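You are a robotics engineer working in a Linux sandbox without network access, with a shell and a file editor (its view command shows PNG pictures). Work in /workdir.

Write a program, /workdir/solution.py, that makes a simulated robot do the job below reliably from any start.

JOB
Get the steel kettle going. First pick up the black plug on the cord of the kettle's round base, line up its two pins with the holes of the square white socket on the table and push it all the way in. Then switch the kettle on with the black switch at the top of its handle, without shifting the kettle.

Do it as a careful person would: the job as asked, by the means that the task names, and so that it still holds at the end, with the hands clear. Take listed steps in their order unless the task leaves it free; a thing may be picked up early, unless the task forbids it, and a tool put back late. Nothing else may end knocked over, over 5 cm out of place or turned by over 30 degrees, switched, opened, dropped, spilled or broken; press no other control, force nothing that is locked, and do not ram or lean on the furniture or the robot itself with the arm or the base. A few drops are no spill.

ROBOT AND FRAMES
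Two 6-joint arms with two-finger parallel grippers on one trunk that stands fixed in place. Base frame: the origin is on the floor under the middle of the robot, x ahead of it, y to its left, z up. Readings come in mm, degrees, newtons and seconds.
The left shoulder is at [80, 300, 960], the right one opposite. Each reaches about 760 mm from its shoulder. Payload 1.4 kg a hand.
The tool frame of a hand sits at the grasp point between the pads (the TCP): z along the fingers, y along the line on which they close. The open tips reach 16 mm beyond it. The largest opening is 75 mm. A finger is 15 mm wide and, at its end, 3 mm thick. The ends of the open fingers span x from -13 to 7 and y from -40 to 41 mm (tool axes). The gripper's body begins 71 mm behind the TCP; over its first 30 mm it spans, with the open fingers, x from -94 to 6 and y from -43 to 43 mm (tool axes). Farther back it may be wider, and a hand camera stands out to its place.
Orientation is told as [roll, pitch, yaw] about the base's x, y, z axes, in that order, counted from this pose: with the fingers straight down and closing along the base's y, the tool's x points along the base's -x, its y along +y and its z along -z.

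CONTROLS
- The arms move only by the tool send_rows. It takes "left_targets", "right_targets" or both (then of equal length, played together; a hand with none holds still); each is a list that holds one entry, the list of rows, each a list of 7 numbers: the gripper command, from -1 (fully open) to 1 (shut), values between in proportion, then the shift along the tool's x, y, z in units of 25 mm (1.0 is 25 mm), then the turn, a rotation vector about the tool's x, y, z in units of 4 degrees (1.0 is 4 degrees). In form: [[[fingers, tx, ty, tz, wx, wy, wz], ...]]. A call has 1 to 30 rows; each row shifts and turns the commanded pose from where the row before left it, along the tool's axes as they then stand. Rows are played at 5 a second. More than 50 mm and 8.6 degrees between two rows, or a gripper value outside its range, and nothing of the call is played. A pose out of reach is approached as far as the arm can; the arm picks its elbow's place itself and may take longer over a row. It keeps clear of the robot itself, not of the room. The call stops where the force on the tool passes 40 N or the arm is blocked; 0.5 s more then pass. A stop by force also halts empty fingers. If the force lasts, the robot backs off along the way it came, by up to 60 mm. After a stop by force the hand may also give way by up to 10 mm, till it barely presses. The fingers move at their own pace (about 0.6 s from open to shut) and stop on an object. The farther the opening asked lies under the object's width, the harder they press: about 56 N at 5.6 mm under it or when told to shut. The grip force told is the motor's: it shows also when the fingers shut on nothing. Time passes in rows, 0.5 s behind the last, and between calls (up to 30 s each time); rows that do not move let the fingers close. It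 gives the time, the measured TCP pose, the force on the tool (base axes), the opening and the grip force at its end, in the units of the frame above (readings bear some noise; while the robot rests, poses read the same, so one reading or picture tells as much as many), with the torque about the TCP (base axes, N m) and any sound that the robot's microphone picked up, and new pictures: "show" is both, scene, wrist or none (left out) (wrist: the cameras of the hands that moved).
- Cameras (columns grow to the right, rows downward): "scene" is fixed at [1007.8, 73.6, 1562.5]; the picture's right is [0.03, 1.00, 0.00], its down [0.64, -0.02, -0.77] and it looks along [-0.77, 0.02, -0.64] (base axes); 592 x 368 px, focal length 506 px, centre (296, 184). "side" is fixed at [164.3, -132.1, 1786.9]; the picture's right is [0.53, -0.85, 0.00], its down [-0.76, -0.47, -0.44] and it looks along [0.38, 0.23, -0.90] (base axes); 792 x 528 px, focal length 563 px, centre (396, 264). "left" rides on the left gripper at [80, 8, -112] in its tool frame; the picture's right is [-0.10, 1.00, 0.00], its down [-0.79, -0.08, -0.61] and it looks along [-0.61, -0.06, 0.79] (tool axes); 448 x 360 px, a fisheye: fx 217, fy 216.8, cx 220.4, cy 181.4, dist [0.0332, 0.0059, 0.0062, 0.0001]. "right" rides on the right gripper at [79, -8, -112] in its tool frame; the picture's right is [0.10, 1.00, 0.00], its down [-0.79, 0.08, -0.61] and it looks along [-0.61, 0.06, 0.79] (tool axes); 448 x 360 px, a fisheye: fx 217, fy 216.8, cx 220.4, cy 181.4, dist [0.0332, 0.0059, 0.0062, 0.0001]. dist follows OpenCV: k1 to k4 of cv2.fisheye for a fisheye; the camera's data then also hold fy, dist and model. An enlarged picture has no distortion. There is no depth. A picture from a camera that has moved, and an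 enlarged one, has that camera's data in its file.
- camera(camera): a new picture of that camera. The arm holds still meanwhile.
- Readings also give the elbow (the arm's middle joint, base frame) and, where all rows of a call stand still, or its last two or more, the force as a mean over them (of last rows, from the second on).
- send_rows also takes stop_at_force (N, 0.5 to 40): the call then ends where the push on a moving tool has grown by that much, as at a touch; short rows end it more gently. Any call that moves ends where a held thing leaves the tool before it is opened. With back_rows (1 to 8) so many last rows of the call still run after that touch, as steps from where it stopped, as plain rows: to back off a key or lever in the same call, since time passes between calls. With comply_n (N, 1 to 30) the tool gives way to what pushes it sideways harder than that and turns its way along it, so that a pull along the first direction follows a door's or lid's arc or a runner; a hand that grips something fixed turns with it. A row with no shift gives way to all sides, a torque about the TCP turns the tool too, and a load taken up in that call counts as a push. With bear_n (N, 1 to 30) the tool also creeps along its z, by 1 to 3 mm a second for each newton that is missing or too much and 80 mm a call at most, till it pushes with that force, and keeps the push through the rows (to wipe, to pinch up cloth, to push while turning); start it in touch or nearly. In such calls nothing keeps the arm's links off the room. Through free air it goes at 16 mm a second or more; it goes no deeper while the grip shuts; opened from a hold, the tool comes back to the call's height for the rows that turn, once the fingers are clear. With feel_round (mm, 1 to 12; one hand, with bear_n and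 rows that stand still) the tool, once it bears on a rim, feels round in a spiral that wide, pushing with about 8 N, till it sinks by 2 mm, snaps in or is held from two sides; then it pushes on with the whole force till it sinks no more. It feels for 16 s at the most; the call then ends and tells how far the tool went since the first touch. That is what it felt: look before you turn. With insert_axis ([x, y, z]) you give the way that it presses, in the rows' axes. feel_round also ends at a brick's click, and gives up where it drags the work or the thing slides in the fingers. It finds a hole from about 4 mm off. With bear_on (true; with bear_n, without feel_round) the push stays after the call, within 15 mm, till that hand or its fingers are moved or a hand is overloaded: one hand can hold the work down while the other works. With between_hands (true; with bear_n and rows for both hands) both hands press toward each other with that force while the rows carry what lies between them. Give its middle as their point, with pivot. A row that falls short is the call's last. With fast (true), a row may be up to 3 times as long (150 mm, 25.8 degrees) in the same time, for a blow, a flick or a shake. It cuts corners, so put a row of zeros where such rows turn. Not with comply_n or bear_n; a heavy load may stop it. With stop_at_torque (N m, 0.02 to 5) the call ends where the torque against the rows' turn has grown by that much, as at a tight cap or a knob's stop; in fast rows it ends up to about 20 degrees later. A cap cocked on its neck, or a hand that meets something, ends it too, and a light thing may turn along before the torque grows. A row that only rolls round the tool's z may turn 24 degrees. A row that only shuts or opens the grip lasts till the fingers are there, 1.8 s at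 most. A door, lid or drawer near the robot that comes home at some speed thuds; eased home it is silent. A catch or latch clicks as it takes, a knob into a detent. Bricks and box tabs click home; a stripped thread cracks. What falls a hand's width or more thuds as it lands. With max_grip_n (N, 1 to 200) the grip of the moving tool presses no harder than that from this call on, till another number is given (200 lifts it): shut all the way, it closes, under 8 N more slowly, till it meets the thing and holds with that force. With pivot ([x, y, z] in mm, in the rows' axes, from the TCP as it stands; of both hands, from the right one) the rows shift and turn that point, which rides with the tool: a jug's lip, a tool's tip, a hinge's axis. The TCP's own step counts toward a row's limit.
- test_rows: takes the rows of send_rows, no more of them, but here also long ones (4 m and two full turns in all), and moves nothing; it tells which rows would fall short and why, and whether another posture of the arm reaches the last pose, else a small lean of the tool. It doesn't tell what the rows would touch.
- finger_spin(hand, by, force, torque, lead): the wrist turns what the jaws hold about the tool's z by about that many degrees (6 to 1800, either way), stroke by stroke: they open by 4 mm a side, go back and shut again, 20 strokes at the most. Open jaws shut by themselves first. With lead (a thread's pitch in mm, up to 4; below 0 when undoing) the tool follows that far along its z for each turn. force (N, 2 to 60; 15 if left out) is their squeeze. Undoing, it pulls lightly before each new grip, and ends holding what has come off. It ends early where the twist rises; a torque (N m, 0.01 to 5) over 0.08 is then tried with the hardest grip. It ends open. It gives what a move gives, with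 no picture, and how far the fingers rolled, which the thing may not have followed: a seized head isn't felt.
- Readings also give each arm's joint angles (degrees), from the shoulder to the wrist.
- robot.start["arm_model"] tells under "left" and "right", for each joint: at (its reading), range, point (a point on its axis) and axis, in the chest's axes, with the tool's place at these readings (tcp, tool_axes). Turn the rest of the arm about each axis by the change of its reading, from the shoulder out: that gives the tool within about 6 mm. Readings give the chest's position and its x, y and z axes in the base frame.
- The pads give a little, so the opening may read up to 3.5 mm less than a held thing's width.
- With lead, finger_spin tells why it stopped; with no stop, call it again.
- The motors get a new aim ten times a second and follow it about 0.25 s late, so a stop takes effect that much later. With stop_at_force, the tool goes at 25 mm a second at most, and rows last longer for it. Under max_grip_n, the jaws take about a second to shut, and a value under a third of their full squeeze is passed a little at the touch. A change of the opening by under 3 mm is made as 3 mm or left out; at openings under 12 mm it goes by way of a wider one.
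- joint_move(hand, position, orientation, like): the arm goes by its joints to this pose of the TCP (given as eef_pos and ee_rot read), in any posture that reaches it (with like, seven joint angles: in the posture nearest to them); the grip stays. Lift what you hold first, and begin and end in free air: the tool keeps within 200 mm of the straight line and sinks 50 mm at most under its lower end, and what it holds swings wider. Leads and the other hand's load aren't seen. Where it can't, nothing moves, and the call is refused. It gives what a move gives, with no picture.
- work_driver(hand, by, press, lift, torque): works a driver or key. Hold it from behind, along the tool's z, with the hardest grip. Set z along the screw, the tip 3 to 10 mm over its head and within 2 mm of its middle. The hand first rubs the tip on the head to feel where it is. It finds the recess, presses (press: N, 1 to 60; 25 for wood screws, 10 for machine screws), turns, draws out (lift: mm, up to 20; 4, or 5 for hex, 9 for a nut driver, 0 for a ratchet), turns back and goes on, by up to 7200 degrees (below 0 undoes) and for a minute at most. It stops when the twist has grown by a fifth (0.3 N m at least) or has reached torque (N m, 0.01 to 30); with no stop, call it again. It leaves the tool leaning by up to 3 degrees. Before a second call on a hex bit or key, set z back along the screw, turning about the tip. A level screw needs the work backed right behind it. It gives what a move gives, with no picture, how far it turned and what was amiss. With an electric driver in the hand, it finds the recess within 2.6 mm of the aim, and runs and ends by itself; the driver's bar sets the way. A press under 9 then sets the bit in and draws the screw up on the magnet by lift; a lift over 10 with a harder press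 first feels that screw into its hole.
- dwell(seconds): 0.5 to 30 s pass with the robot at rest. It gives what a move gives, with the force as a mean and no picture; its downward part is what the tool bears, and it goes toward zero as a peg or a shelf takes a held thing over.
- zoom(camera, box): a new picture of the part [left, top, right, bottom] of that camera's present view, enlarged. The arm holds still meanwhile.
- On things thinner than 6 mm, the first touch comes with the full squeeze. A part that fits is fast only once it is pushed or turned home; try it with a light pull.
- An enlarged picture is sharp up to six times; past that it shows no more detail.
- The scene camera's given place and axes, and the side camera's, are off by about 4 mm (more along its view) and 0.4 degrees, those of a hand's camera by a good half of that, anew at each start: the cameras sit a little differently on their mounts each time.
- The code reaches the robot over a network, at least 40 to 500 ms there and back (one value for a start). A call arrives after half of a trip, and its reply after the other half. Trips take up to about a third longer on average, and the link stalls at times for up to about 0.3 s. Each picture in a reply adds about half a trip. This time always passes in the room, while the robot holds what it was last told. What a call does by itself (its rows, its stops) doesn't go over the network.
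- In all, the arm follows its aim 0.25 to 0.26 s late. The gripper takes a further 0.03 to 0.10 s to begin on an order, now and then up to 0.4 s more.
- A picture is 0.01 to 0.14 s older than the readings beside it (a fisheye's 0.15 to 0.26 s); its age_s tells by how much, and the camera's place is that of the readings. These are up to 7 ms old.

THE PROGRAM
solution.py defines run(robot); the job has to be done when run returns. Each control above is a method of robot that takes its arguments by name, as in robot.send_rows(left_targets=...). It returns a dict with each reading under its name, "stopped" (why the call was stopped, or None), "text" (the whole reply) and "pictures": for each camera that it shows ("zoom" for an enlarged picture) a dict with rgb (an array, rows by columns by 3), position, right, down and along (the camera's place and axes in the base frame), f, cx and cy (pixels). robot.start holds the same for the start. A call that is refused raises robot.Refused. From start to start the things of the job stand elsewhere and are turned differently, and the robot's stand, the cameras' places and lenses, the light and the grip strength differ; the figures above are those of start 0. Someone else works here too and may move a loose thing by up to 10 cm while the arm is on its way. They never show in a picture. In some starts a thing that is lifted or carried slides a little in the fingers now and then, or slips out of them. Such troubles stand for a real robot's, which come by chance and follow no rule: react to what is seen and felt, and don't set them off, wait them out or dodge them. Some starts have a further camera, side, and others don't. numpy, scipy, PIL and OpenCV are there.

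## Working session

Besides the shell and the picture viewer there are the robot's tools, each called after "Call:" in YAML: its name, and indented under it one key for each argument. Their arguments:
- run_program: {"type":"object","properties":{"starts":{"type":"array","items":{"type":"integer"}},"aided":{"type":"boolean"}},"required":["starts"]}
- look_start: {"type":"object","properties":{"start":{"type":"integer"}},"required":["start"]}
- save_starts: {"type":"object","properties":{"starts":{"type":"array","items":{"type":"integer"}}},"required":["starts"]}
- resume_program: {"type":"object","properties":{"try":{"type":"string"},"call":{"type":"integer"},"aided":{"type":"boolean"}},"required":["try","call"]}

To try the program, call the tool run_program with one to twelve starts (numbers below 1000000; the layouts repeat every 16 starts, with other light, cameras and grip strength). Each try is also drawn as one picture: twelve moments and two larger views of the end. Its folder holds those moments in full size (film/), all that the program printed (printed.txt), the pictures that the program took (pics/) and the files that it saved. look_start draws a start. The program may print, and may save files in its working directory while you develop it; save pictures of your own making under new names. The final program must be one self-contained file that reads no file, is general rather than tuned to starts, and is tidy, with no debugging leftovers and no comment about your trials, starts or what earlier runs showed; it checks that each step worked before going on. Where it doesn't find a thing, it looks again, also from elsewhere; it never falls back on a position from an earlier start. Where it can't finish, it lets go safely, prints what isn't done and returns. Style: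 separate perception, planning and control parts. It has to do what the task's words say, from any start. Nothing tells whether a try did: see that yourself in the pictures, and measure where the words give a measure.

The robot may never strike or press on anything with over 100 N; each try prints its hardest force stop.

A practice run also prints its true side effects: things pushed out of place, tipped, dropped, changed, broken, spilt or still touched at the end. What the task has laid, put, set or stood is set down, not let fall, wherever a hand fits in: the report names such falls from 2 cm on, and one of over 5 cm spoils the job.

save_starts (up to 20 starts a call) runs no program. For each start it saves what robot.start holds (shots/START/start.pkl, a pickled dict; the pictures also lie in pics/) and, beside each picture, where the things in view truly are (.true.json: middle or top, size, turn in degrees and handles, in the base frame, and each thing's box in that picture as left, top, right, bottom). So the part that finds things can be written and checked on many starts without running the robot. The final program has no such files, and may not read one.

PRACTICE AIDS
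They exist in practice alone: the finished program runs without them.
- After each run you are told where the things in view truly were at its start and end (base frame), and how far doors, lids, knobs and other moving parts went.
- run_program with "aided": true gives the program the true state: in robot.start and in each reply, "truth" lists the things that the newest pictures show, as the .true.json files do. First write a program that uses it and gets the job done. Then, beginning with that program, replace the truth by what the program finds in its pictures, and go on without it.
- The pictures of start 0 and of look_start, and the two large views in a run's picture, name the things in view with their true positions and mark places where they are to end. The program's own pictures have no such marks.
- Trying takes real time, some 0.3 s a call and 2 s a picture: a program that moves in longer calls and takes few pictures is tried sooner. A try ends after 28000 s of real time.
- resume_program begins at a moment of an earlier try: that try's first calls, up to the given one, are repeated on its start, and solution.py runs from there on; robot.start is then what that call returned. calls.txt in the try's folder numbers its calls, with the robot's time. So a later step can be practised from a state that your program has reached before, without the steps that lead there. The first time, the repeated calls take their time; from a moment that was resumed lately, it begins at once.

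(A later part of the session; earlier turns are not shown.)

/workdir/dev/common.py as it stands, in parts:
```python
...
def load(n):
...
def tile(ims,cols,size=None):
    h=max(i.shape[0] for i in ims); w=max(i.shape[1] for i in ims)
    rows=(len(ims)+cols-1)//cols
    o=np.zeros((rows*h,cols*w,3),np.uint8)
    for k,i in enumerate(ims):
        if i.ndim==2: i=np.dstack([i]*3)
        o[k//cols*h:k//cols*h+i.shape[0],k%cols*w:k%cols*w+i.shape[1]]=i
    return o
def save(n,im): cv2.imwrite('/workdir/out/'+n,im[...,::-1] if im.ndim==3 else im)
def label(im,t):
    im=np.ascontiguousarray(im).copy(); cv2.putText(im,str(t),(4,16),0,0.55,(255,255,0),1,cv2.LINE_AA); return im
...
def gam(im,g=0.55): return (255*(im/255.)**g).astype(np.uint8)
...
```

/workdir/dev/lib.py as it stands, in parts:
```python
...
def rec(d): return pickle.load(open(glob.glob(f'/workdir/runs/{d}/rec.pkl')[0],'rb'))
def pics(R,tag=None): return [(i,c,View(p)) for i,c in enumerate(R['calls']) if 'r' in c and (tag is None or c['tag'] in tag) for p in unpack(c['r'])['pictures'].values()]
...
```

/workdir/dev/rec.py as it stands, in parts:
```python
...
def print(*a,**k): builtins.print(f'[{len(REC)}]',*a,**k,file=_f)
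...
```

```bash
cd /workdir; cat dev/src/22_socket.py dev/src/24_calib.py dev/src/26_kettle.py
```

```text
# ---- The socket. Its frame: origin between the holes, x through them, z up.

SOCKET_HEIGHT = 37.2
SOCKET_PARTS = [rounded_box((42, 42, 5), 3, (0, 0, -5.2)), rounded_box((44, 44, 14), 3, (0, 0, -23.2))]
SOCKET_RING = circle(24.8, 60)
PIN_OFFSET = 9.5
HOLES = np.array([[PIN_OFFSET, 0, 0], [-PIN_OFFSET, 0, 0]])


def find_holes(view, size):
    """Dark spots about size pixels wide that lie on plain white: their middles and widths."""
    grey = view.grey(0.7)
    white = view.rgb.min(2).astype(np.float32)
    reach = int(2 * size) | 1
    ground = cv2.morphologyEx(grey, cv2.MORPH_CLOSE, np.ones((reach + 2, reach + 2)))
    labels, _ = ndimage.label((grey < 0.7 * ground) & (ground > 110))
    pad, spots = int(0.4 * size) + 4, []
    for number, (rows, columns) in enumerate(ndimage.find_objects(labels), 1):
        top, left = max(rows.start - pad, 0), max(columns.start - pad, 0)
        window = np.s_[top:rows.stop + pad, left:columns.stop + pad]
        spot = labels[window] == number
        if not 0.08 * size ** 2 < spot.sum() < 3 * size ** 2:
            continue
        distance = ndimage.distance_transform_edt(~spot)
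        rim = (distance > pad - 2) & (distance <= pad)
        level = np.median(grey[window][rim])
        if grey[window][rim].min() < 0.8 * level or np.median(white[window][rim]) < 0.85 * level:
            continue
        y, x = ndimage.center_of_mass(np.clip(0.9 * level - grey[window], 1e-6, None) * (distance < 2.5))
        spots.append((left + x + 0.5, top + y + 0.5, np.sqrt(spot.sum() * 4 / np.pi)))
    return np.array(spots).reshape(-1, 3)


def hole_pairs(view, size):
    """Pairs of like spots that stand as far apart as a socket's holes."""
    for a, b in itertools.combinations(find_holes(view, size), 2):
        if 0.7 < a[2] / b[2] < 1.43 and 1.8 < np.linalg.norm(a[:2] - b[:2]) / a[2] < 7:
            yield np.array([a[:2], b[:2]])


def fit_socket(view, T, reaches, holes=None, hidden=()):
    """Fit the socket's outline, ring and holes, searching within reaches (mm) in turn.

    hidden lists convex picture polygons to leave out. Returns the pose and the share of edges found.
    """
    grey, first = view.grey(1.0), T
    scale = view.scale(T[:3, 3])
    share = 0.0
    for reach in np.maximum(np.array(reaches) * scale, 2.5):
        points, normals, _ = outline(view, T, SOCKET_PARTS, 2 * scale)
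        ring = view.project(apply(T, SOCKET_RING))
        along = np.roll(ring, -1, 0) - np.roll(ring, 1, 0)
        on_ring = np.arange(len(points) + len(ring)) >= len(points)
        points = np.r_[points, SOCKET_RING]
        normals = np.r_[normals, unit(np.c_[along[:, 1], -along[:, 0]])]
        pixels = view.project(apply(T, points))
        offsets, values = profiles(grey, pixels, normals, reach)
        line = 12 * ndimage.gaussian_filter1d(values, 2, axis=1, order=2, mode="nearest")
        offset, strength = peaks(offsets, np.where(on_ring[:, None], line, -np.gradient(values, axis=1)))
        seen = view.shows(pixels, 3)
        for polygon in hidden:
            seen &= outside_hull(polygon, pixels) > reach + 2
        good = seen & (strength > 4)
        if good.sum() < 30:
            return first, 0.0
        points, normals, found = points[good], normals[good], (pixels + offset[:, None] * normals)[good]

        def residuals(S):
            r = ((view.project(apply(S, points)) - found) * normals).sum(1)
            if holes is None:
                return r
            return np.r_[r, np.tile((view.project(apply(S, HOLES)) - holes).ravel(), 8)]

        T = adjust(T, residuals, reach / 5, lambda S: motion_vector(inverse(first) @ S) / (20, 20, 20, 4, 4, 4))
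        share = np.sum(np.abs(residuals(T)[:len(points)]) < 0.8) / seen.sum()
    return T, share


def measure_socket(view, guess, yaw_known=True):
    """The socket's pose as this view has it, from a guess some centimetres off; None if it isn't seen."""
    for holes in hole_pairs(view, 5.5 * view.scale(guess[:3, 3])):
        ends = view.on_level(holes, guess[2, 3])
        if (ends[0] - ends[1]) @ guess[:3, 0] < 0:
            holes, ends = holes[::-1], ends[::-1]
        nearer = 2 * PIN_OFFSET / np.linalg.norm(ends[0] - ends[1])
        middle = view.position + (ends.mean(0) - view.position) * nearer
        T = pose(turn(heading(ends[0] - ends[1]) * UP), middle)
        if not 0.5 < nearer < 2 or (yaw_known and angle_between(T[:3, 0], guess[:3, 0]) > 25):
            continue
        T, share = fit_socket(view, T, (12, 8, 4, 2, 1, 1), holes)
        if share > 0.6 and angle_between(T[:3, 2], UP) < 15:
            return T
    return None


class Calibration:
    """Joint offsets and the hand camera's seat, learned from sightings of the socket.

    The socket stands still and level, so all sightings have to agree on one level pose.
    """

    OFFSET_SPREAD = np.array([0.5, 3, 3, 4, 1.5, 1.5])
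    SEAT_SPREAD = np.array([2.5, 2.5, 2.5, 0.3, 0.3, 0.3])
    JOINT_PLAY = np.array([0.13, 0.1, 0.15, 0.18, 0.15, 0.15])

    def __init__(self, kinematics, mount):
        self.kinematics, self.read_mount, self.mount = kinematics, mount, mount
        self.offsets = np.zeros(6)
        self.sightings = []
        self.socket = None

    def true_joints(self, joints):
        return joints + self.offsets

    def read_joints(self, posture):
        return posture - self.offsets

    def camera(self, joints):
        return self.kinematics.tool(self.true_joints(joints)) @ self.mount

    def add(self, view, socket):
        """Take in the socket's pose as one view has it, and solve again."""
        seen = inverse(view.pose) @ socket
        J = self.kinematics.jacobian(self.true_joints(view.joints), socket[:3, 3])
        J[:3] = np.radians(J[:3])
        far = np.linalg.norm(seen[:3, 3]) / 200
        noise = np.diag([0.3 * far] * 3 + [0.06 * far] * 3) ** 2 + J @ np.diag(self.JOINT_PLAY ** 2) @ J.T
        self.sightings.append((view.joints, seen, np.linalg.inv(np.linalg.cholesky(noise))))
        first = socket if self.socket is None else self.socket
        joints, seen, whiten = (np.array(column) for column in zip(*self.sightings))

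        def unpack(x):
            return (x[:6] * self.OFFSET_SPREAD, self.read_mount @ motion(x[6:12] * self.SEAT_SPREAD),
                    pose(turn((heading(first[:3, 0]) + x[15]) * UP), first[:3, 3] + x[12:15]))

        def residuals(x):
            offsets, mount, level = unpack(x)
            each = self.kinematics.tool(joints + offsets) @ mount @ seen
            misfit = np.c_[each[:, :3, 3] - level[:3, 3], turn_vector(each[:, :3, :3] @ level[:3, :3].T)]
            return np.r_[np.einsum("nij,nj->ni", whiten, misfit).ravel(), x[:12]]

        self.offsets, self.mount, self.socket = unpack(least_squares(residuals, np.zeros(16)).x)

KETTLE_HEIGHT = 210.0
KETTLE_PROFILE = ([0, 20, 90, 140, 170, 190, 210], [81, 78, 77, 70, 61, 52, 52])
```

```bash
cd /workdir; cat dev/src/40_plan.py dev/src/60_control.py; cat dev/e3.py
```

```text
# ======================================================================================
# Planning
# ======================================================================================

SHELF = (np.array([30.0, 0, 819]), np.array([124.0, 425, 33]))  # the trunk's shelf: middle, half size
FINGER_TIP = 16.0  # how far the tips reach beyond the TCP


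def ball_row(a, b, radius, count):
    return np.c_[np.linspace(a, b, count), np.full(count, radius)]


def hand_balls(opening):
    """Balls (x, y, z, radius in the tool frame) round the gripper's body, camera and upper fingers."""
    balls = [ball_row((-44, 0, -110), (-44, 0, -190), 35, 4), ball_row((0, 0, -127), (65, 0, -127), 15, 4),
             [(88, 0, -124, 27), (-92, 0, -100, 24)]]
    for side in (-1, 1):
        y = side * opening / 2
        balls += [ball_row((-90, 28 * side, -80), (-5, 28 * side, -80), 20, 4),
                  ball_row((-88, y + 22 * side, -60), (-2, y + 22 * side, -60), 18, 5),
                  ball_row((-45, y + 9 * side, -36), (-2, y + 9 * side, -36), 14, 3)]
    return np.concatenate(balls)


def finger_balls(opening):
    """Balls round the fingers' ends."""
    balls = []
    for side in (-1, 1):
        y = side * opening / 2
        balls += [(-3, y + 2 * side, 9, 7), (-12, y + 3 * side, -2, 8), (1, y + 3 * side, -2, 8),
                  (-22, y + 6 * side, -17, 11), (-2, y + 6 * side, -17, 11)]
    return np.array(balls, float)


def box_distance(points, middle, half):
    beyond = np.abs(points - middle) - half
    return np.linalg.norm(np.maximum(beyond, 0), axis=-1) + np.minimum(beyond.max(-1), 0)


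class Obstacles:
    """What the arm has to keep off: the robot's shelf, the table, the socket and the kettle."""

    def __init__(self, table=None, socket=None, kettle=None):
        self.table, self.socket, self.kettle = table, socket, kettle

    def distance(self, points):
        gaps = [box_distance(points, *SHELF)]
        if self.table is not None:
            gaps.append(points[..., 2] - self.table)
        if self.socket is not None:
            gaps.append(box_distance(apply(inverse(self.socket), points), (0, 0, -19), (44, 44, 19)))
        if self.kettle is not None:
            gaps.append(self.kettle_distance(points))
        return np.min(gaps, axis=0)

    def kettle_distance(self, points):
        local = apply(inverse(self.kettle), points)
        out = np.hypot(local[..., 0], local[..., 1]) - np.interp(local[..., 2], *KETTLE_PROFILE)
        over = local[..., 2] - KETTLE_HEIGHT
        body = np.where(over > 0, np.hypot(np.maximum(out, 0), over), 0.95 * out)
        return np.min([body, box_distance(local, (90, 0, 128), (44, 17, 83)),
                       box_distance(local, (-68, 0, 178), (23, 16, 22))], axis=0)


class Planner:
    """Collision checks and joint-space paths for one arm. Postures here are true joint angles."""

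    def __init__(self, kinematics, obstacles):
        self.kinematics, self.obstacles = kinematics, obstacles
        _, shoulder, elbow, hinge = kinematics.points[:4]
        wrist = kinematics.home_wrist
        self.link_balls = {
            1: ball_row((shoulder + elbow) / 2, elbow, 42, 4),
            2: ball_row(elbow + 60 * UP, hinge, 42, 7),
            3: np.r_[ball_row(hinge, hinge + (45, 0, -25), 44, 2), ball_row(wrist, wrist + (72, 0, 0), 42, 3)]}

    def gaps(self, postures, opening):
        """For each posture the least gap of the arm and hand, and that of the fingers' ends."""
        links = self.kinematics.links(np.atleast_2d(postures))
        tool = links[-1] @ self.kinematics.home_tool

        def gap(frames, balls):
            middles = np.einsum("nij,bj->nbi", frames[:, :3, :3], balls[:, :3]) + frames[:, None, :3, 3]
            return (self.obstacles.distance(middles) - balls[:, 3]).min(1)

        arm = [gap(links[i], balls) for i, balls in self.link_balls.items()]
        return np.min(arm + [gap(tool, hand_balls(opening))], axis=0), gap(tool, finger_balls(opening))

    def clearance(self, postures, opening=75):
        return np.minimum(*self.gaps(postures, opening))

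    def passable(self, a, b, opening, gap):
        """Whether the straight joint move keeps the gap; near its ends it need only be as clear as they are."""
        count = int(np.abs(b - a).max() / 1.5) + 3
        clear = self.clearance(np.linspace(a, b, count), opening)
        steps = np.arange(count)
        return np.all(clear >= np.minimum(gap, np.minimum(clear[0] + steps, clear[-1] + steps[::-1]) - 2))

    def raised(self, q):
        """Postures above a posture, some of them leaned further to stay within reach."""
        T = self.kinematics.tool(q)
        outward = unit((T[:3, 3] - self.kinematics.points[0]) * (1, 1, 0))
        for height, (back, lean) in itertools.product((50, 120, 200, 290), ((0, 0), (0, 25), (70, 0))):
            R = turn(lean * np.cross(outward, UP)) @ T[:3, :3]
            above = self.kinematics.joints(pose(R, T[:3, 3] + height * UP - back * outward), JOINT_MARGIN)
            if above is not None:
                yield above

    def path(self, start, goal, opening=75, gap=30):
        """The shortest clear chain of postures from start to goal, or None."""
        if self.passable(start, goal, opening, gap):
            return [start, goal]
        extra = [p for t in (0, 0.33, 0.67, 1) for p in self.raised(start + t * (goal - start))]
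        nodes = [start, goal] + [p for p in extra if self.clearance(p, opening)[0] > gap]
        queue, done = [(0.0, [0])], set()
        while queue:
            queue.sort(key=lambda entry: entry[0] + self.effort(nodes[entry[1][-1]], goal))
            cost, chain = queue.pop(0)
            last = chain[-1]
            if last in done or (last and not self.passable(nodes[chain[-2]], nodes[last], opening, gap)):
                continue
            if last == 1:
                return [nodes[i] for i in chain]
            done.add(last)
            queue += [(cost + self.effort(nodes[last], nodes[i]) + 5, chain + [i])
                      for i in range(len(nodes)) if i not in done]
        return None

    @staticmethod
    def effort(a, b):
        return np.linalg.norm((b - a) * (1.5, 1.5, 1, 0.6, 0.6, 0.4))


# ======================================================================================
# Control
# ======================================================================================

JOINT_MARGIN = 9.0  # degrees kept from the joint limits, more than the readings can be off
JOINT_FRICTION = np.array([0.18, 0.75, 0.5, 0.5, 0.38, 0.36])  # how far a joint trails its aim
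JOINT_STIFFNESS = np.array([80.0, 80, 80, 10, 10, 10])  # N m per radian


class Failure(Exception):
    """A step of the job could not be done."""


class Arm:
    """One arm, steered in joint readings. aim is the posture that the motors are told to hold."""

    def __init__(self, robot, side):
        self.robot, self.side = robot, side
        self.kinematics = Kinematics(robot.start, side)
        self.read(robot.start)
        self.aim = self.joints.copy()
        self.grip = -1.0
        self.lens = View(robot.start["pictures"][side])
        self.read_mount = inverse(self.kinematics.tool(self.joints)) @ self.lens.pose
        self.calibration = Calibration(self.kinematics, self.read_mount)

    def read(self, reply):
        R = Rotation.from_euler("xyz", reply[self.side + "_ee_rot"], degrees=True).as_matrix()
        solved = self.kinematics.joints(pose(R @ FINGERS_DOWN, reply[self.side + "_eef_pos"]), -5)
        coarse = np.delete(reply[self.side + "_joint angles"], 2)
        self.joints = coarse if solved is None or np.abs(solved - coarse).max() > 1 else solved
        self.opening = reply[self.side + "_opening"]
        self.force = np.array(reply.get(self.side + "_mean force", reply[self.side + "_force"]))

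    @property
    def posture(self):
        """The true joint angles, as far as they are known."""
        return self.calibration.true_joints(self.joints)

    @property
    def tool(self):
        return self.kinematics.tool(self.posture)

    # ---- Moving

    def play(self, aims, rest=0, **options):
        """Send one row for each aim. Returns False if the robot ended the call early."""
        aims = list(aims) + [aims[-1] if len(aims) else self.aim] * rest
        for first in range(0, len(aims), 30):
            chunk = aims[first:first + 30]
            tools = self.kinematics.tool(np.array([self.aim] + chunk))
            rows = [[float(self.grip), *(motion_vector(inverse(a) @ b) / (25, 25, 25, 4, 4, 4)).tolist()]
                    for a, b in zip(tools, tools[1:])]
            reply = self.robot.send_rows(**{self.side + "_targets": [rows]}, **options)
            self.read(reply)
            self.aim = chunk[-1].copy()
            if reply["stopped"]:
                self.aim = self.joints.copy()
                return False
        return True

    def follow(self, postures, speed=120, **options):
        """Go through true postures at about speed mm/s, easing in and out."""
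        corners = np.array([self.aim] + [self.calibration.read_joints(q) for q in postures])
        dense = np.concatenate([np.linspace(a, b, 25) for a, b in zip(corners, corners[1:])])
        tools = self.kinematics.tool(dense)
        turns = Rotation.from_matrix(tools[:, :3, :3])
        steps = np.maximum(np.linalg.norm(np.diff(tools[:, :3, 3], axis=0), axis=1),
                           5 * np.degrees((turns[:-1].inv() * turns[1:]).magnitude()))
        run = np.r_[0, np.cumsum(steps + 1e-9)]
        count = int(np.ceil(run[-1] / (speed / 5))) + 2
        pace = np.minimum(1, np.minimum(np.arange(count) + 1, count - np.arange(count)) / 3)
        marks = np.cumsum(pace) / pace.sum() * run[-1]
        return self.play(np.array([np.interp(marks, run, joint) for joint in dense.T]).T, **options)

    def line(self, T, start=None):
        """True postures along the straight way to a tool pose."""
        start = self.tool if start is None else start
        step = motion_vector(inverse(start) @ T)
        count = int(max(np.linalg.norm(step[:3]) / 15, np.linalg.norm(step[3:]) / 5)) + 1
        postures = [self.kinematics.joints(start @ motion(step * k / count)) for k in range(1, count + 1)]
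        if any(q is None for q in postures):
            raise Failure("a straight move is out of reach")
        return postures

    def settle(self, posture, tolerance=0.8, tries=4):
        """Bring each joint onto a nearby true posture by aiming past it as far as its friction needs."""
        goal = self.calibration.read_joints(posture)
        lead, last = JOINT_FRICTION.copy(), np.zeros(6)
        for _ in range(tries):
            miss = goal - self.joints
            off = motion_vector(inverse(self.kinematics.tool(self.joints)) @ self.kinematics.tool(goal))
            if np.linalg.norm(off[:3]) < tolerance and np.linalg.norm(off[3:]) < tolerance:
                break
            way = np.sign(miss) * (np.abs(miss) > 0.06)
            aim = np.where(way == 0, self.aim, np.where(way == last, self.aim + miss, goal + 0.8 * way * lead))
            last = way
            if not self.play(np.linspace(self.aim, aim, 3)[1:]):
                return False
        return True

    def strain(self, force, point):
        """How far the aims must lie past the joints for the tool to push with a force at a point."""
        torques = self.kinematics.jacobian(self.posture, point)[:3].T @ force / 1000
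        return np.degrees(torques / JOINT_STIFFNESS)

    def set_opening(self, opening):
        self.grip = 1 - 2 * opening / 75
        self.play([], rest=3)

    # ---- Looking

    def place(self, view):
        """Give a hand camera's view its calibrated pose."""
        solved = self.kinematics.joints(view.pose @ inverse(self.read_mount), -5)
        view.joints = self.joints if solved is None else solved
        view.pose = self.calibration.camera(view.joints)
        return view

    def picture(self):
        return self.place(View(self.robot.camera(camera=self.side)["pictures"][self.side]))

    def close_up(self, point, radius):
        """An enlarged view of a ball round a point, or None if the camera doesn't face it."""
        box = zoom_box(self.lens, self.calibration.camera(self.joints), point, radius)
        if box is None:
            return None
        return self.place(View(self.robot.zoom(camera=self.side, box=box)["pictures"]["zoom"]))


def zoom_box(lens, camera, point, radius):
    middle = lens.project(point, camera)
    if not lens.shows(middle, 4):
        return None
    half = max(lens.focal[0] * np.arctan2(radius, np.linalg.norm(point - camera[:3, 3])), 12)
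    return [int(v) for v in np.r_[np.maximum(middle - half, 0), np.minimum(middle + half + 1, lens.size)]]

def run(robot):
    truth={t['name']:t for t in robot.start['truth']}
    def tp(name='kettle base plug',cam='side'):
        r=robot.camera(camera=cam); t={t['name']:t for t in r['truth']}.get(name); print('  TRUE',name,t and {k:t[k] for k in ('centre','yaw','tilt','now') if k in t}); return t
    arm=Arm(robot,'left'); K=arm.kinematics; cal=arm.calibration
    S=pose(turn(45*UP),np.r_[truth['socket']['centre'][:2],757.2])
    obs=Obstacles(720,S,pose(turn(-45*UP),np.r_[truth['kettle base']['centre'][:2],720])); pl=Planner(K,obs)
    def st(t): print(t,'tool',arm.tool[:3,3],'F',arm.force,'lag',arm.aim-arm.joints,'open',arm.opening)
    def go(T,opening=75):
        q=K.joints(T,JOINT_MARGIN)
        if q is None or pl.clearance(q,opening)[0]<(15 if opening==75 else -20): print('skip',T[:3,3]); return False
        p=pl.path(arm.posture,q,opening)
        if p is None: print('no path'); return False
        return arm.follow(p[1:])
    T=arm.tool
    arm.follow(arm.line(shifted(T,22*UP)),40); st('up'); arm.follow(arm.line(hand_pose(T[:3,3]+70*UP,0,12)),60); st('up')
    arm.follow(arm.line(hand_pose(np.r_[T[:2,3],1010],0,25))); st('up')
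    TAG[0]='survey'
    az=heading(S[:3,3]-K.points[0])
    for p,y,l in (([330,300,1010],0,5),([300,140,1010],-35,5),([420,200,1060],-15,25)):
        if go(hand_pose(p,y,l)):
            arm.picture(); v=arm.close_up(S[:3,3],85); M=v and measure_socket(v,S)
            if M is not None: cal.add(v,M)
            arm.close_up(np.array(truth['kettle base plug']['centre']),70); arm.close_up(np.array(truth['steel kettle']['centre']),190)
    TAG[0]='calib'
    for d,y,l,sd in [([0,0,110],0,35,0),([0,0,70],0,50,0),([0,0,60],40,35,0),([0,0,60],-40,35,0),([-70,70,60],0,10,0),([0,0,70],0,35,25),([0,0,70],0,35,-25),([-150,130,90],0,25,0),([-120,120,170],0,15,0),([0,0,50],0,35,0)]:
        if go(hand_pose(S[:3,3]+d,az+y,l,sd)):
            G=S if cal.socket is None else cal.socket
            v=arm.close_up(G[:3,3]-10*UP,80); M=v and measure_socket(v,G)
            if M is None: print('no socket'); continue
            cal.add(v,M); print('cal',motion_vector(inverse(G)@M),cal.offsets,cal.socket[:3,3]-S[:3,3],heading(cal.socket[:3,0]))
    E=cal.socket@inverse(S); S=cal.socket; obs.socket=S; obs.kettle=E@obs.kettle; obs.table=S[2,3]-37.2
    EXTRA.update(E=E,offsets=cal.offsets,mount=cal.mount,sightings=cal.sightings)
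    t=tp() or truth['kettle base plug']; P=E@pose(turn(t['yaw']*UP),np.array(t['centre'])+9.5*UP)
    best=[]
    for flip in (90,-90):
        for lean in (25,30,35,40):
            G=hand_pose(P[:3,3]+3*UP,heading(P[:3,0])+flip,lean); qs=[K.joints(shifted(G,h*UP),JOINT_MARGIN) for h in (0,30,60)]
            if any(q is None for q in qs): continue
            c=pl.gaps(np.array(qs),60)[0].min(); print(flip,lean,c,qs[0]); best.append((min(c,20)-abs(lean-32)*.3+(5 if flip==90 else 0),flip,lean,G))
    _,flip,lean,G=max(best,key=lambda b:b[0]); print('grasp',flip,lean)
    TAG[0]='pre'; arm.grip=1-2*60/75
    if not go(shifted(G,55*UP),60): return
    arm.picture(); arm.close_up(P[:3,3],50); t2=tp(cam='left')
    arm.follow(arm.line(G),60); st('down'); arm.settle(K.joints(G)); st('settled'); print(G[:3,3])
    TAG[0]='around'; arm.close_up(P[:3,3],50); arm.set_opening(0); st('shut'); TAG[0]='held'; arm.close_up(P[:3,3],50); tp(cam='left')
    H=inverse(arm.tool)@P
    arm.follow(arm.line(shifted(G,70*UP)),60); st('lift'); arm.close_up(arm.tool[:3,3],50); tp(cam='left')
    if arm.opening<20: return
    if flip==-90:
        TAG[0]='turn'; y0=heading(-G[:3,0]); D=apply(S,[30,150,0]); D[2]=G[2,3]
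        def look():
            V=View(robot.start['pictures']['scene']); robot.zoom(camera='scene',box=zoom_box(V,V.pose,D+(30,30,0),150)); tp(cam='left')
        for t in (.25,.5,.75,1):
            arm.follow(arm.line(hand_pose(G[:3,3]*(1-t)+t*D+30*UP,y0*(1-t)+t*80,lean)),60); st('turn'); look()
        F=hand_pose(D,80,lean); arm.follow(arm.line(F),30); arm.settle(K.joints(F),tries=2); st('down'); look()
        arm.set_opening(42); look(); arm.set_opening(65); look(); arm.close_up(D,60)
        arm.follow(arm.line(shifted(F,80*UP)),60); look(); arm.close_up(D,60); robot.dwell(seconds=10); look(); return
    goal=S@pose(turn((180 if flip==90 else 0)*UP),[0,0,12])@inverse(H)
    way=arm.line(shifted(goal,55*UP)); print('carry gap',pl.gaps(np.array(way),36)[0].min())
    TAG[0]='carry'
    def cord():
        for cam in ('side','scene'):
            V=View(robot.start['pictures'][cam]); b=zoom_box(V,V.pose,np.r_[(S[:2,3]+obs.kettle[:2,3])/2-(20,50),730],220)
            if b: r=robot.zoom(camera=cam,box=b)
        tp(cam='left')
    cord()
    for part in np.array_split(np.array(way),5):
        arm.follow(part,60); st('carry'); print('   want',K.tool(part[-1])[:3,3]); cord()
        if np.linalg.norm(arm.force)>14 or arm.opening<20: return
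    st('over'); TAG[0]='over'; arm.picture(); arm.close_up(S[:3,3]+15*UP,75); arm.close_up(arm.tool[:3,3]-10*UP,45); tp(cam='scene'); tp(cam='left')
    if arm.opening<20: return
    arm.follow(arm.line(shifted(goal,26*UP)),40); st('lower'); cord(); arm.settle(K.joints(shifted(goal,24*UP)),tries=2); st('near'); arm.close_up(S[:3,3]+10*UP,75); arm.close_up(arm.tool[:3,3]-10*UP,45); tp(cam='left')
    TAG[0]='push'
    q=arm.joints.copy(); tip=S[:3,3]; down=K.joints(shifted(arm.tool,-5*UP))-arm.posture
    for f in (2,5,8,12,5):
        arm.play(np.linspace(arm.aim,q+down+arm.strain(-f*UP,tip),9)[1:],rest=3); st(f'push {f}'); print(REC[-1]['r']['left_torque']); arm.close_up(S[:3,3]+15*UP,50)
    tp(cam='left')
    ax=K.tool(arm.aim)[:3,:3].T@K.tool(arm.joints)[:3,:3]@arm.tool[:3,:3].T@-UP
    arm.play([],rest=10,bear_n=25,feel_round=5,insert_axis=ax.tolist()); st('feel'); arm.close_up(S[:3,3]+15*UP,60); tp(cam='left')
```

```bash
cd /workdir; cat dev/common.py dev/lib.py dev/rec.py dev/mock.py dev/lg.sh dev/v2.py
```

```text
import pickle, json, glob, numpy as np, cv2
def load(n):
    s=pickle.load(open(f'/workdir/shots/{n}/start.pkl','rb'))
    T={}
    for f in glob.glob(f'/workdir/shots/{n}/pics/*.true.json'):
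        cam=f.split('_')[-1].split('.')[0]
        for t in json.load(open(f))['things']:
            d=T.setdefault(t['name'],dict(t)); d.setdefault('boxes',{})
            if 'box' in t: d['boxes'][cam]=t['box']
    return s,T
def tile(ims,cols,size=None):
    h=max(i.shape[0] for i in ims); w=max(i.shape[1] for i in ims)
    rows=(len(ims)+cols-1)//cols
    o=np.zeros((rows*h,cols*w,3),np.uint8)
    for k,i in enumerate(ims):
        if i.ndim==2: i=np.dstack([i]*3)
        o[k//cols*h:k//cols*h+i.shape[0],k%cols*w:k%cols*w+i.shape[1]]=i
    return o
def save(n,im): cv2.imwrite('/workdir/out/'+n,im[...,::-1] if im.ndim==3 else im)
def label(im,t):
    im=np.ascontiguousarray(im).copy(); cv2.putText(im,str(t),(4,16),0,0.55,(255,255,0),1,cv2.LINE_AA); return im
def rd(p): return cv2.imread(p)[...,::-1].copy()
def gam(im,g=0.55): return (255*(im/255.)**g).astype(np.uint8)
def pic(p):
    d=json.load(open(p.replace('.png','.json'))); d={k:(np.array(v) if isinstance(v,list) else v) for k,v in d.items()}; d['rgb']=rd(p); return d
import glob
from common import *
for _f in sorted(glob.glob('/workdir/dev/src/*.py')): exec(compile(open(_f).read(),_f,'exec'))
np.set_printoptions(suppress=True,linewidth=200,precision=2)
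def unpack(r): return dict(r,pictures={c:dict(p,rgb=cv2.imdecode(p['rgb'],1)) for c,p in r['pictures'].items()})
def rec(d): return pickle.load(open(glob.glob(f'/workdir/runs/{d}/rec.pkl')[0],'rb'))
def pics(R,tag=None): return [(i,c,View(p)) for i,c in enumerate(R['calls']) if 'r' in c and (tag is None or c['tag'] in tag) for p in unpack(c['r'])['pictures'].values()]
def small(im,s): return cv2.resize(im,None,fx=s,fy=s,interpolation=cv2.INTER_AREA)


# ---- dev recorder
import builtins, pickle, traceback, time as _time
np.set_printoptions(suppress=True,linewidth=200,precision=2)
_f=open('log.txt','w',buffering=1); REC=[]; TAG=['']
def print(*a,**k): builtins.print(f'[{len(REC)}]',*a,**k,file=_f)
def _pack(r):
    r=dict(r); r['pictures']={c:dict(p,rgb=cv2.imencode('.png',p['rgb'])[1]) for c,p in (r.get('pictures') or {}).items()}; return r
class Recorder:
    def __init__(s,robot): s._r=robot; s.start=robot.start; s.Refused=robot.Refused
    def __getattr__(s,name):
        def call(**kw):
            who=[f.name for f in traceback.extract_stack()[-7:-1]]
            try: r=getattr(s._r,name)(**kw)
            except s.Refused as e:
                REC.append(dict(name=name,kw=kw,refused=str(e),who=who,tag=TAG[0])); print('REFUSED',name,e); raise
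            REC.append(dict(name=name,kw=kw,r=_pack(r),who=who,tag=TAG[0]))
            extra=[l for l in r['text'].splitlines() if not l.startswith(('left_','right_','time_s','chest','taken')) and 'it has an f' not in l and 'joints allow' not in l]
            if r['stopped'] or extra: print('NOTE',r['stopped'],extra)
            return r
        return call
_run=run; EXTRA={}
def run(robot):
    t=_time.process_time()
    try: _run(Recorder(robot))
    except Exception: print(traceback.format_exc()); raise
    finally:
        print('cpu',_time.process_time()-t); pickle.dump(dict(start=_pack(robot.start),calls=REC,extra=EXTRA),open('rec.pkl','wb'))
import sys,runpy,os
from lib import *
class Mock:
    class Refused(Exception): pass
    def __init__(s,n):
        s.start,T=load(n); s.start['truth']=list(T.values()); s.r=dict(s.start,text='')
    def send_rows(s,**kw):
        for h in ('left','right'):
            if h+'_targets' in kw:
                T=pose(Rotation.from_euler('xyz',s.r[h+'_ee_rot'],degrees=True).as_matrix()@FINGERS_DOWN,s.r[h+'_eef_pos'])
                for row in kw[h+'_targets'][0]:
                    v=np.array(row[1:])*(25,25,25,4,4,4); assert np.linalg.norm(v[:3])<50 and np.linalg.norm(v[3:])<8.6; T=T@motion(v)
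                s.r[h+'_eef_pos']=T[:3,3].tolist(); s.r[h+'_ee_rot']=Rotation.from_matrix(T[:3,:3]@FINGERS_DOWN).as_euler('xyz',degrees=True).tolist()
                s.r[h+'_joint angles']=np.insert(Kinematics(s.start,h).joints(T),2,0); s.r[h+'_opening']=max(35,(1-row[0])*37.5)
        json.dumps(kw); return dict(s.r,pictures={})
    def camera(s,camera): return dict(s.r,pictures={camera:s.start['pictures'][camera]})
    def zoom(s,camera,box): json.dumps(box); return dict(s.r,pictures={'zoom':s.start['pictures'][camera]})
    def dwell(s,seconds): return dict(s.r,pictures={})
    def test_rows(s,**kw): return dict(s.r,pictures={})
os.makedirs('/tmp/mock',exist_ok=True); os.chdir('/tmp/mock')
runpy.run_path('/workdir/solution.py')['run'](Mock(int(sys.argv[1])))
#!/bin/bash
for d in /workdir/runs/$1*; do echo "== $d"; sed -n "/${2:-grasp}/,\$p" $d/log.txt | sed "s/TRUE kettle base plug//; s/  */ /g" | cut -c1-${3:-330}; done
from common import *
from base0 import *
def plane(p,o,a,b,ra,rb,s,g=50):
    A,B=np.meshgrid(np.arange(*ra,1/s),np.arange(*rb,1/s)); X=np.array(o)+A[...,None]*np.array(a)+B[...,None]*np.array(b)
    uv=project(p,X).astype(np.float32)-.5; im=gam(cv2.remap(p['rgb'],uv[...,0],uv[...,1],1),.7)
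    for v in range(-1000,1000,g):
        x=int((v-ra[0])*s); y=int((v-rb[0])*s)
        if 0<=x<im.shape[1]: im[::3,x]=(255,255,0); cv2.putText(im,str(v),(x+2,12),0,.35,(255,0,0))
        if 0<=y<im.shape[0]: im[y,::3]=(255,255,0); cv2.putText(im,str(v),(2,y-2),0,.35,(255,0,0))
    return im
if __name__=='__main__':
  ims=[plane(load(2)[0]['pictures']['scene'],(0,0,893),(0,1,0),(1,0,0),(-450,450),(-200,300),.6,100),
     plane(load(27)[0]['pictures']['scene'],(150,0,893),(0,1,0),(0,0,-1),(-450,450),(-200,300),.6,100)]
  s,T=load(9); B=np.r_[T['kettle base']['centre'][:2],720]
  L=pickle.load(open('../runs/005_start30/log.pkl','rb')); P=[l for l in L if l['kind']=='pic']; B=(474,375,720)
  ims+=[plane(P[i]['pic'],B,(.707,-.707,0),(0,0,-1),(-130,170),(-240,20),1.8,25) for i in (22,25)]
  save('a.png',np.vstack([tile(ims[:2],2)[:,:1080],tile(ims[2:],2)[:,:1080]]))
```

```bash
cd /workdir/dev; cat > t.py <<'E'
from lib import *
for d in ('009_start7','009_start5','009_start13'):
    R=rec(d); P=pics(R)
    print(d,[(i,c['tag'],c['name'],c['kw'].get('camera')) for i,c,v in P if c['kw'].get('camera')=='left'])
R=rec('009_start7'); P=[p for p in pics(R,('survey','pre','around','held','over','push')) if p[1]['kw']['camera']=='left']
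ims=[label(cv2.resize(v.rgb,(300,int(300*v.size[1]/v.size[0])),interpolation=cv2.INTER_AREA)[:300],f"{i} {c['tag']}") for i,c,v in P]
save('a.png',tile(ims[:30],6))
E
python3 t.py
```

```text
009_start7 [(4, 'survey', 'camera', 'left'), (5, 'survey', 'zoom', 'left'), (6, 'survey', 'zoom', 'left'), (7, 'survey', 'zoom', 'left'), (9, 'survey', 'camera', 'left'), (10, 'survey', 'zoom', 'left'), (11, 'survey', 'zoom', 'left'), (12, 'survey', 'zoom', 'left'), (14, 'survey', 'camera', 'left'), (15, 'survey', 'zoom', 'left'), (16, 'survey', 'zoom', 'left'), (17, 'survey', 'zoom', 'left'), (19, 'calib', 'zoom', 'left'), (21, 'calib', 'zoom', 'left'), (23, 'calib', 'zoom', 'left'), (25, 'calib', 'zoom', 'left'), (27, 'calib', 'zoom', 'left'), (29, 'calib', 'zoom', 'left'), (31, 'calib', 'zoom', 'left'), (33, 'calib', 'zoom', 'left'), (35, 'calib', 'zoom', 'left'), (37, 'calib', 'zoom', 'left'), (40, 'pre', 'camera', 'left'), (41, 'pre', 'zoom', 'left'), (42, 'pre', 'camera', 'left'), (45, 'around', 'zoom', 'left'), (47, 'held', 'zoom', 'left'), (48, 'held', 'camera', 'left'), (50, 'held', 'zoom', 'left'), (51, 'held', 'camera', 'left'), (54, 'carry', 'camera', 'left'), (58, 'carry', 'camera', 'left'), (62, 'carry', 'camera', 'left'), (66, 'carry', 'camera', 'left'), (70, 'carry', 'camera', 'left'), (74, 'carry', 'camera', 'left'), (75, 'over', 'camera', 'left'), (76, 'over', 'zoom', 'left'), (77, 'over', 'zoom', 'left'), (79, 'over', 'camera', 'left'), (83, 'over', 'camera', 'left'), (86, 'over', 'zoom', 'left'), (87, 'over', 'zoom', 'left'), (88, 'over', 'camera', 'left'), (90, 'push', 'zoom', 'left'), (92, 'push', 'zoom', 'left'), (94, 'push', 'zoom', 'left'), (96, 'push', 'zoom', 'left'), (98, 'push', 'zoom', 'left'), (99, 'push', 'camera', 'left'), (101, 'push', 'zoom', 'left'),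 (102, 'push', 'camera', 'left')]
009_start5 [(4, 'survey', 'camera', 'left'), (5, 'survey', 'zoom', 'left'), (6, 'survey', 'zoom', 'left'), (7, 'survey', 'zoom', 'left'), (9, 'survey', 'camera', 'left'), (10, 'survey', 'zoom', 'left'), (11, 'survey', 'zoom', 'left'), (12, 'survey', 'zoom', 'left'), (14, 'survey', 'camera', 'left'), (15, 'survey', 'zoom', 'left'), (16, 'survey', 'zoom', 'left'), (18, 'calib', 'zoom', 'left'), (20, 'calib', 'zoom', 'left'), (22, 'calib', 'zoom', 'left'), (24, 'calib', 'zoom', 'left'), (26, 'calib', 'zoom', 'left'), (28, 'calib', 'zoom', 'left'), (30, 'calib', 'zoom', 'left'), (32, 'calib', 'zoom', 'left'), (34, 'calib', 'zoom', 'left'), (36, 'calib', 'zoom', 'left'), (39, 'pre', 'camera', 'left'), (40, 'pre', 'zoom', 'left'), (41, 'pre', 'camera', 'left'), (45, 'around', 'zoom', 'left'), (47, 'held', 'zoom', 'left'), (48, 'held', 'camera', 'left'), (50, 'held', 'zoom', 'left'), (51, 'held', 'camera', 'left'), (54, 'turn', 'camera', 'left'), (57, 'turn', 'camera', 'left'), (60, 'turn', 'camera', 'left'), (63, 'turn', 'camera', 'left'), (68, 'turn', 'camera', 'left'), (71, 'turn', 'camera', 'left'), (74, 'turn', 'camera', 'left'), (75, 'turn', 'zoom', 'left'), (78, 'turn', 'camera', 'left'), (79, 'turn', 'zoom', 'left'), (82, 'turn', 'camera', 'left')]
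009_start13 [(4, 'survey', 'camera', 'left'), (5, 'survey', 'zoom', 'left'), (6, 'survey', 'zoom', 'left'), (7, 'survey', 'zoom', 'left'), (9, 'survey', 'camera', 'left'), (10, 'survey', 'zoom', 'left'), (11, 'survey', 'zoom', 'left'), (12, 'survey', 'zoom', 'left'), (14, 'survey', 'camera', 'left'), (15, 'survey', 'zoom', 'left'), (17, 'calib', 'zoom', 'left'), (19, 'calib', 'zoom', 'left'), (21, 'calib', 'zoom', 'left'), (23, 'calib', 'zoom', 'left'), (25, 'calib', 'zoom', 'left'), (27, 'calib', 'zoom', 'left'), (29, 'calib', 'zoom', 'left'), (31, 'calib', 'zoom', 'left'), (33, 'calib', 'zoom', 'left'), (35, 'calib', 'zoom', 'left'), (38, 'pre', 'camera', 'left'), (39, 'pre', 'zoom', 'left'), (40, 'pre', 'camera', 'left'), (46, 'around', 'zoom', 'left'), (48, 'held', 'zoom', 'left'), (49, 'held', 'camera', 'left'), (51, 'held', 'zoom', 'left'), (52, 'held', 'camera', 'left')]
```

View /workdir/out/a.png

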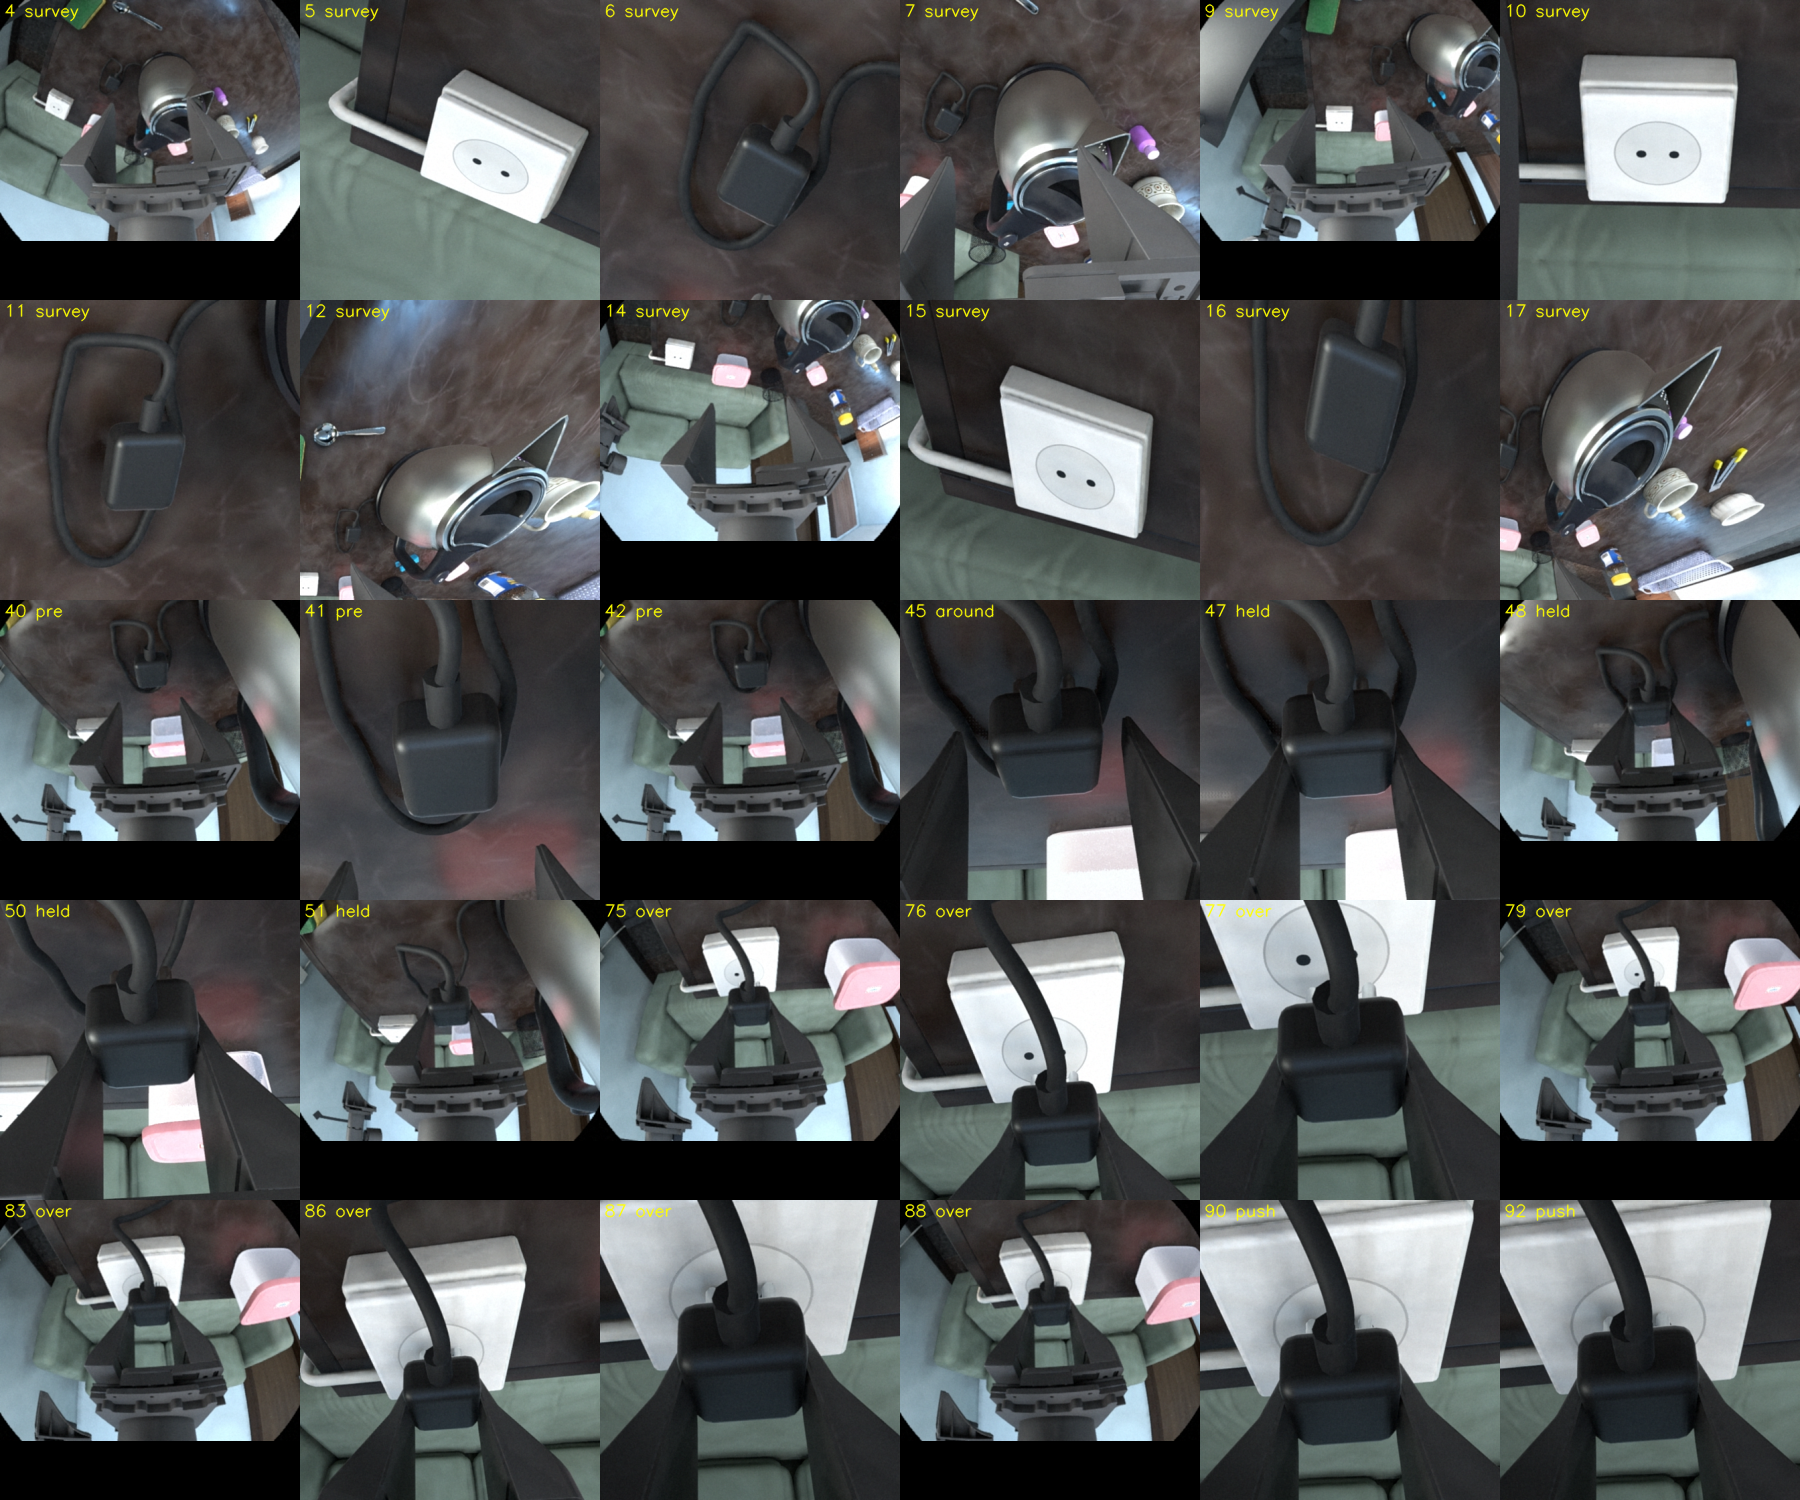

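View /workdir/start0/pics/000_side.png

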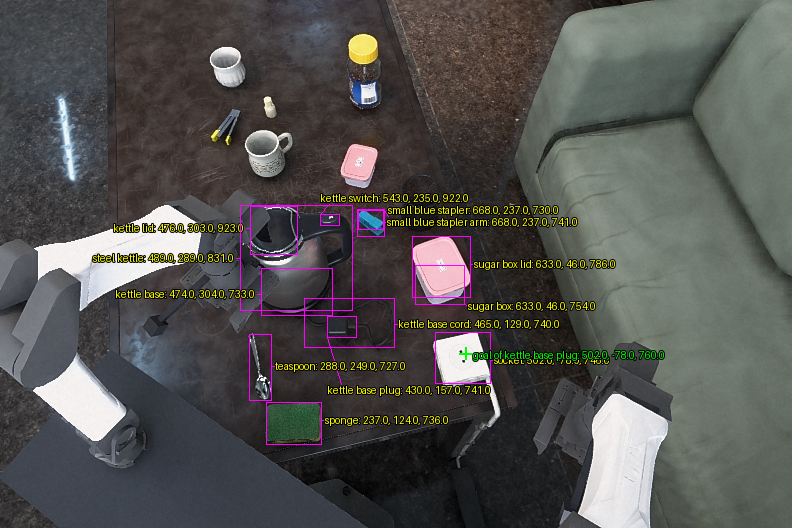

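```bash
cd /workdir/dev; cat > t.py <<'E'
from lib import *
R=rec('009_start7'); P={i:v for i,c,v in pics(R)}
ims=[gam(cv2.resize(P[i].rgb[60:400,60:400],None,fx=1.5,fy=1.5,interpolation=cv2.INTER_CUBIC),.7) for i in (77,87,47)]
save('a.png',tile(ims,3))
c=R['calls'][87]; print({k:v for k,v in c['r'].items() if k not in('pictures','text','truth')}); print({k:v for k,v in c['r']['pictures']['zoom'].items() if k!='rgb'}); print([t for t in c['r']['truth'] if 'plug' in t['name']])
for n in range(16):
    s,T=load(n); t=T['kettle base plug']; print(n,{k:v for k,v in t.items() if k not in('name','box','boxes')})
E
python3 t.py | cut -c1-900
```

```text
{'stopped': None, '3.01 times; it has an f, cx and cy of its own': ''}
{'position': array([379.7,  41.6, 863.9]), 'right': array([0.75, 0.66, 0.03]), 'down': array([ 0.28, -0.36,  0.89]), 'along': array([ 0.6 , -0.66, -0.46]), 'f': 654.2, 'cx': 204.2, 'cy': 307.9, 'age_s': 0.242}
[{'name': 'kettle base plug', 'centre': [462.0, -38.0, 779.0], 'size': [36.0, 40.0, 43.0], 'yaw': -135.0, 'tilt': 2, 'foot_top_z': [757.0, 801.0]}]
0 {'centre': [430.0, 157.0, 741.0], 'size': [36.0, 40.0, 43.0], 'yaw': 32.0, 'tilt': 1, 'foot_top_z': [720.0, 763.0]}
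1 {'centre': [284.0, 132.0, 741.0], 'size': [36.0, 40.0, 43.0], 'yaw': -74.0, 'tilt': 3, 'foot_top_z': [719.0, 764.0]}
2 {'centre': [422.0, 160.0, 741.0], 'size': [36.0, 40.0, 43.0], 'yaw': -39.0, 'tilt': 1, 'foot_top_z': [720.0, 763.0]}
3 {'centre': [282.0, 186.0, 741.0], 'size': [36.0, 40.0, 43.0], 'yaw': 64.0, 'tilt': 1, 'foot_top_z': [720.0, 763.0]}
4 {'centre': [357.0, 206.0, 741.0], 'size': [36.0, 40.0, 43.0], 'yaw': 25.0, 'tilt': 1, 'foot_top_z': [720.0, 763.0]}
5 {'centre': [391.0, 183.0, 741.0], 'size': [36.0, 40.0, 43.0], 'yaw': 101.0, 'tilt': 2, 'foot_top_z': [719.0, 764.0]}
6 {'centre': [425.0, -21.0, 741.0], 'size': [36.0, 40.0, 43.0], 'yaw': 83.0, 'tilt': 2, 'foot_top_z': [719.0, 764.0]}
7 {'centre': [415.0, 187.0, 741.0], 'size': [36.0, 40.0, 43.0], 'yaw': -131.0, 'tilt': 1, 'foot_top_z': [720.0, 763.0]}
8 {'centre': [325.0, 227.0, 741.0], 'size': [36.0, 40.0, 43.0], 'yaw': -177.0, 'tilt': 4, 'foot_top_z': [719.0, 764.0]}
9 {'centre': [362.0, 243.0, 741.0], 'size': [36.0, 40.0, 43.0], 'yaw': -33.0, 'tilt': 1, 'foot_top_z': [719.0, 763.0]}
10 {'centre': [336.0, 227.0, 741.0], 'size': [36.0, 40.0, 43.0], 'yaw': -86.0, 'tilt': 0, 'foot_top_z': [720.0, 763.0]}
11 {'centre': [368.0, 229.0, 741.0], 'size': [36.0, 40.0, 43.0], 'yaw': -17.0, 'tilt': 1, 'foot_top_z': [720.0, 763.0]}
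12 {'centre': [402.0, 48.0, 741.0], 'size': [36.0, 40.0, 43.0], 'yaw': 133.0, 'tilt': 1, 'foot_top_z': [719.0, 764.0]}
13 {'centre': [293.0, 193.0, 741.0], 'size': [36.0, 40.0, 43.0], 'yaw': -151.0, 'tilt': 4, 'foot_top_z': [719.0, 764.0]}
14 {'centre': [394.0, 184.0, 741.0], 'size': [36.0, 40.0, 43.0], 'yaw': 70.0, 'tilt': 1, 'foot_top_z': [720.0, 763.0]}
15 {'centre': [326.0, 87.0, 741.0], 'size': [36.0, 40.0, 43.0], 'yaw': 45.0, 'tilt': 3, 'foot_top_z': [719.0, 764.0]}
```

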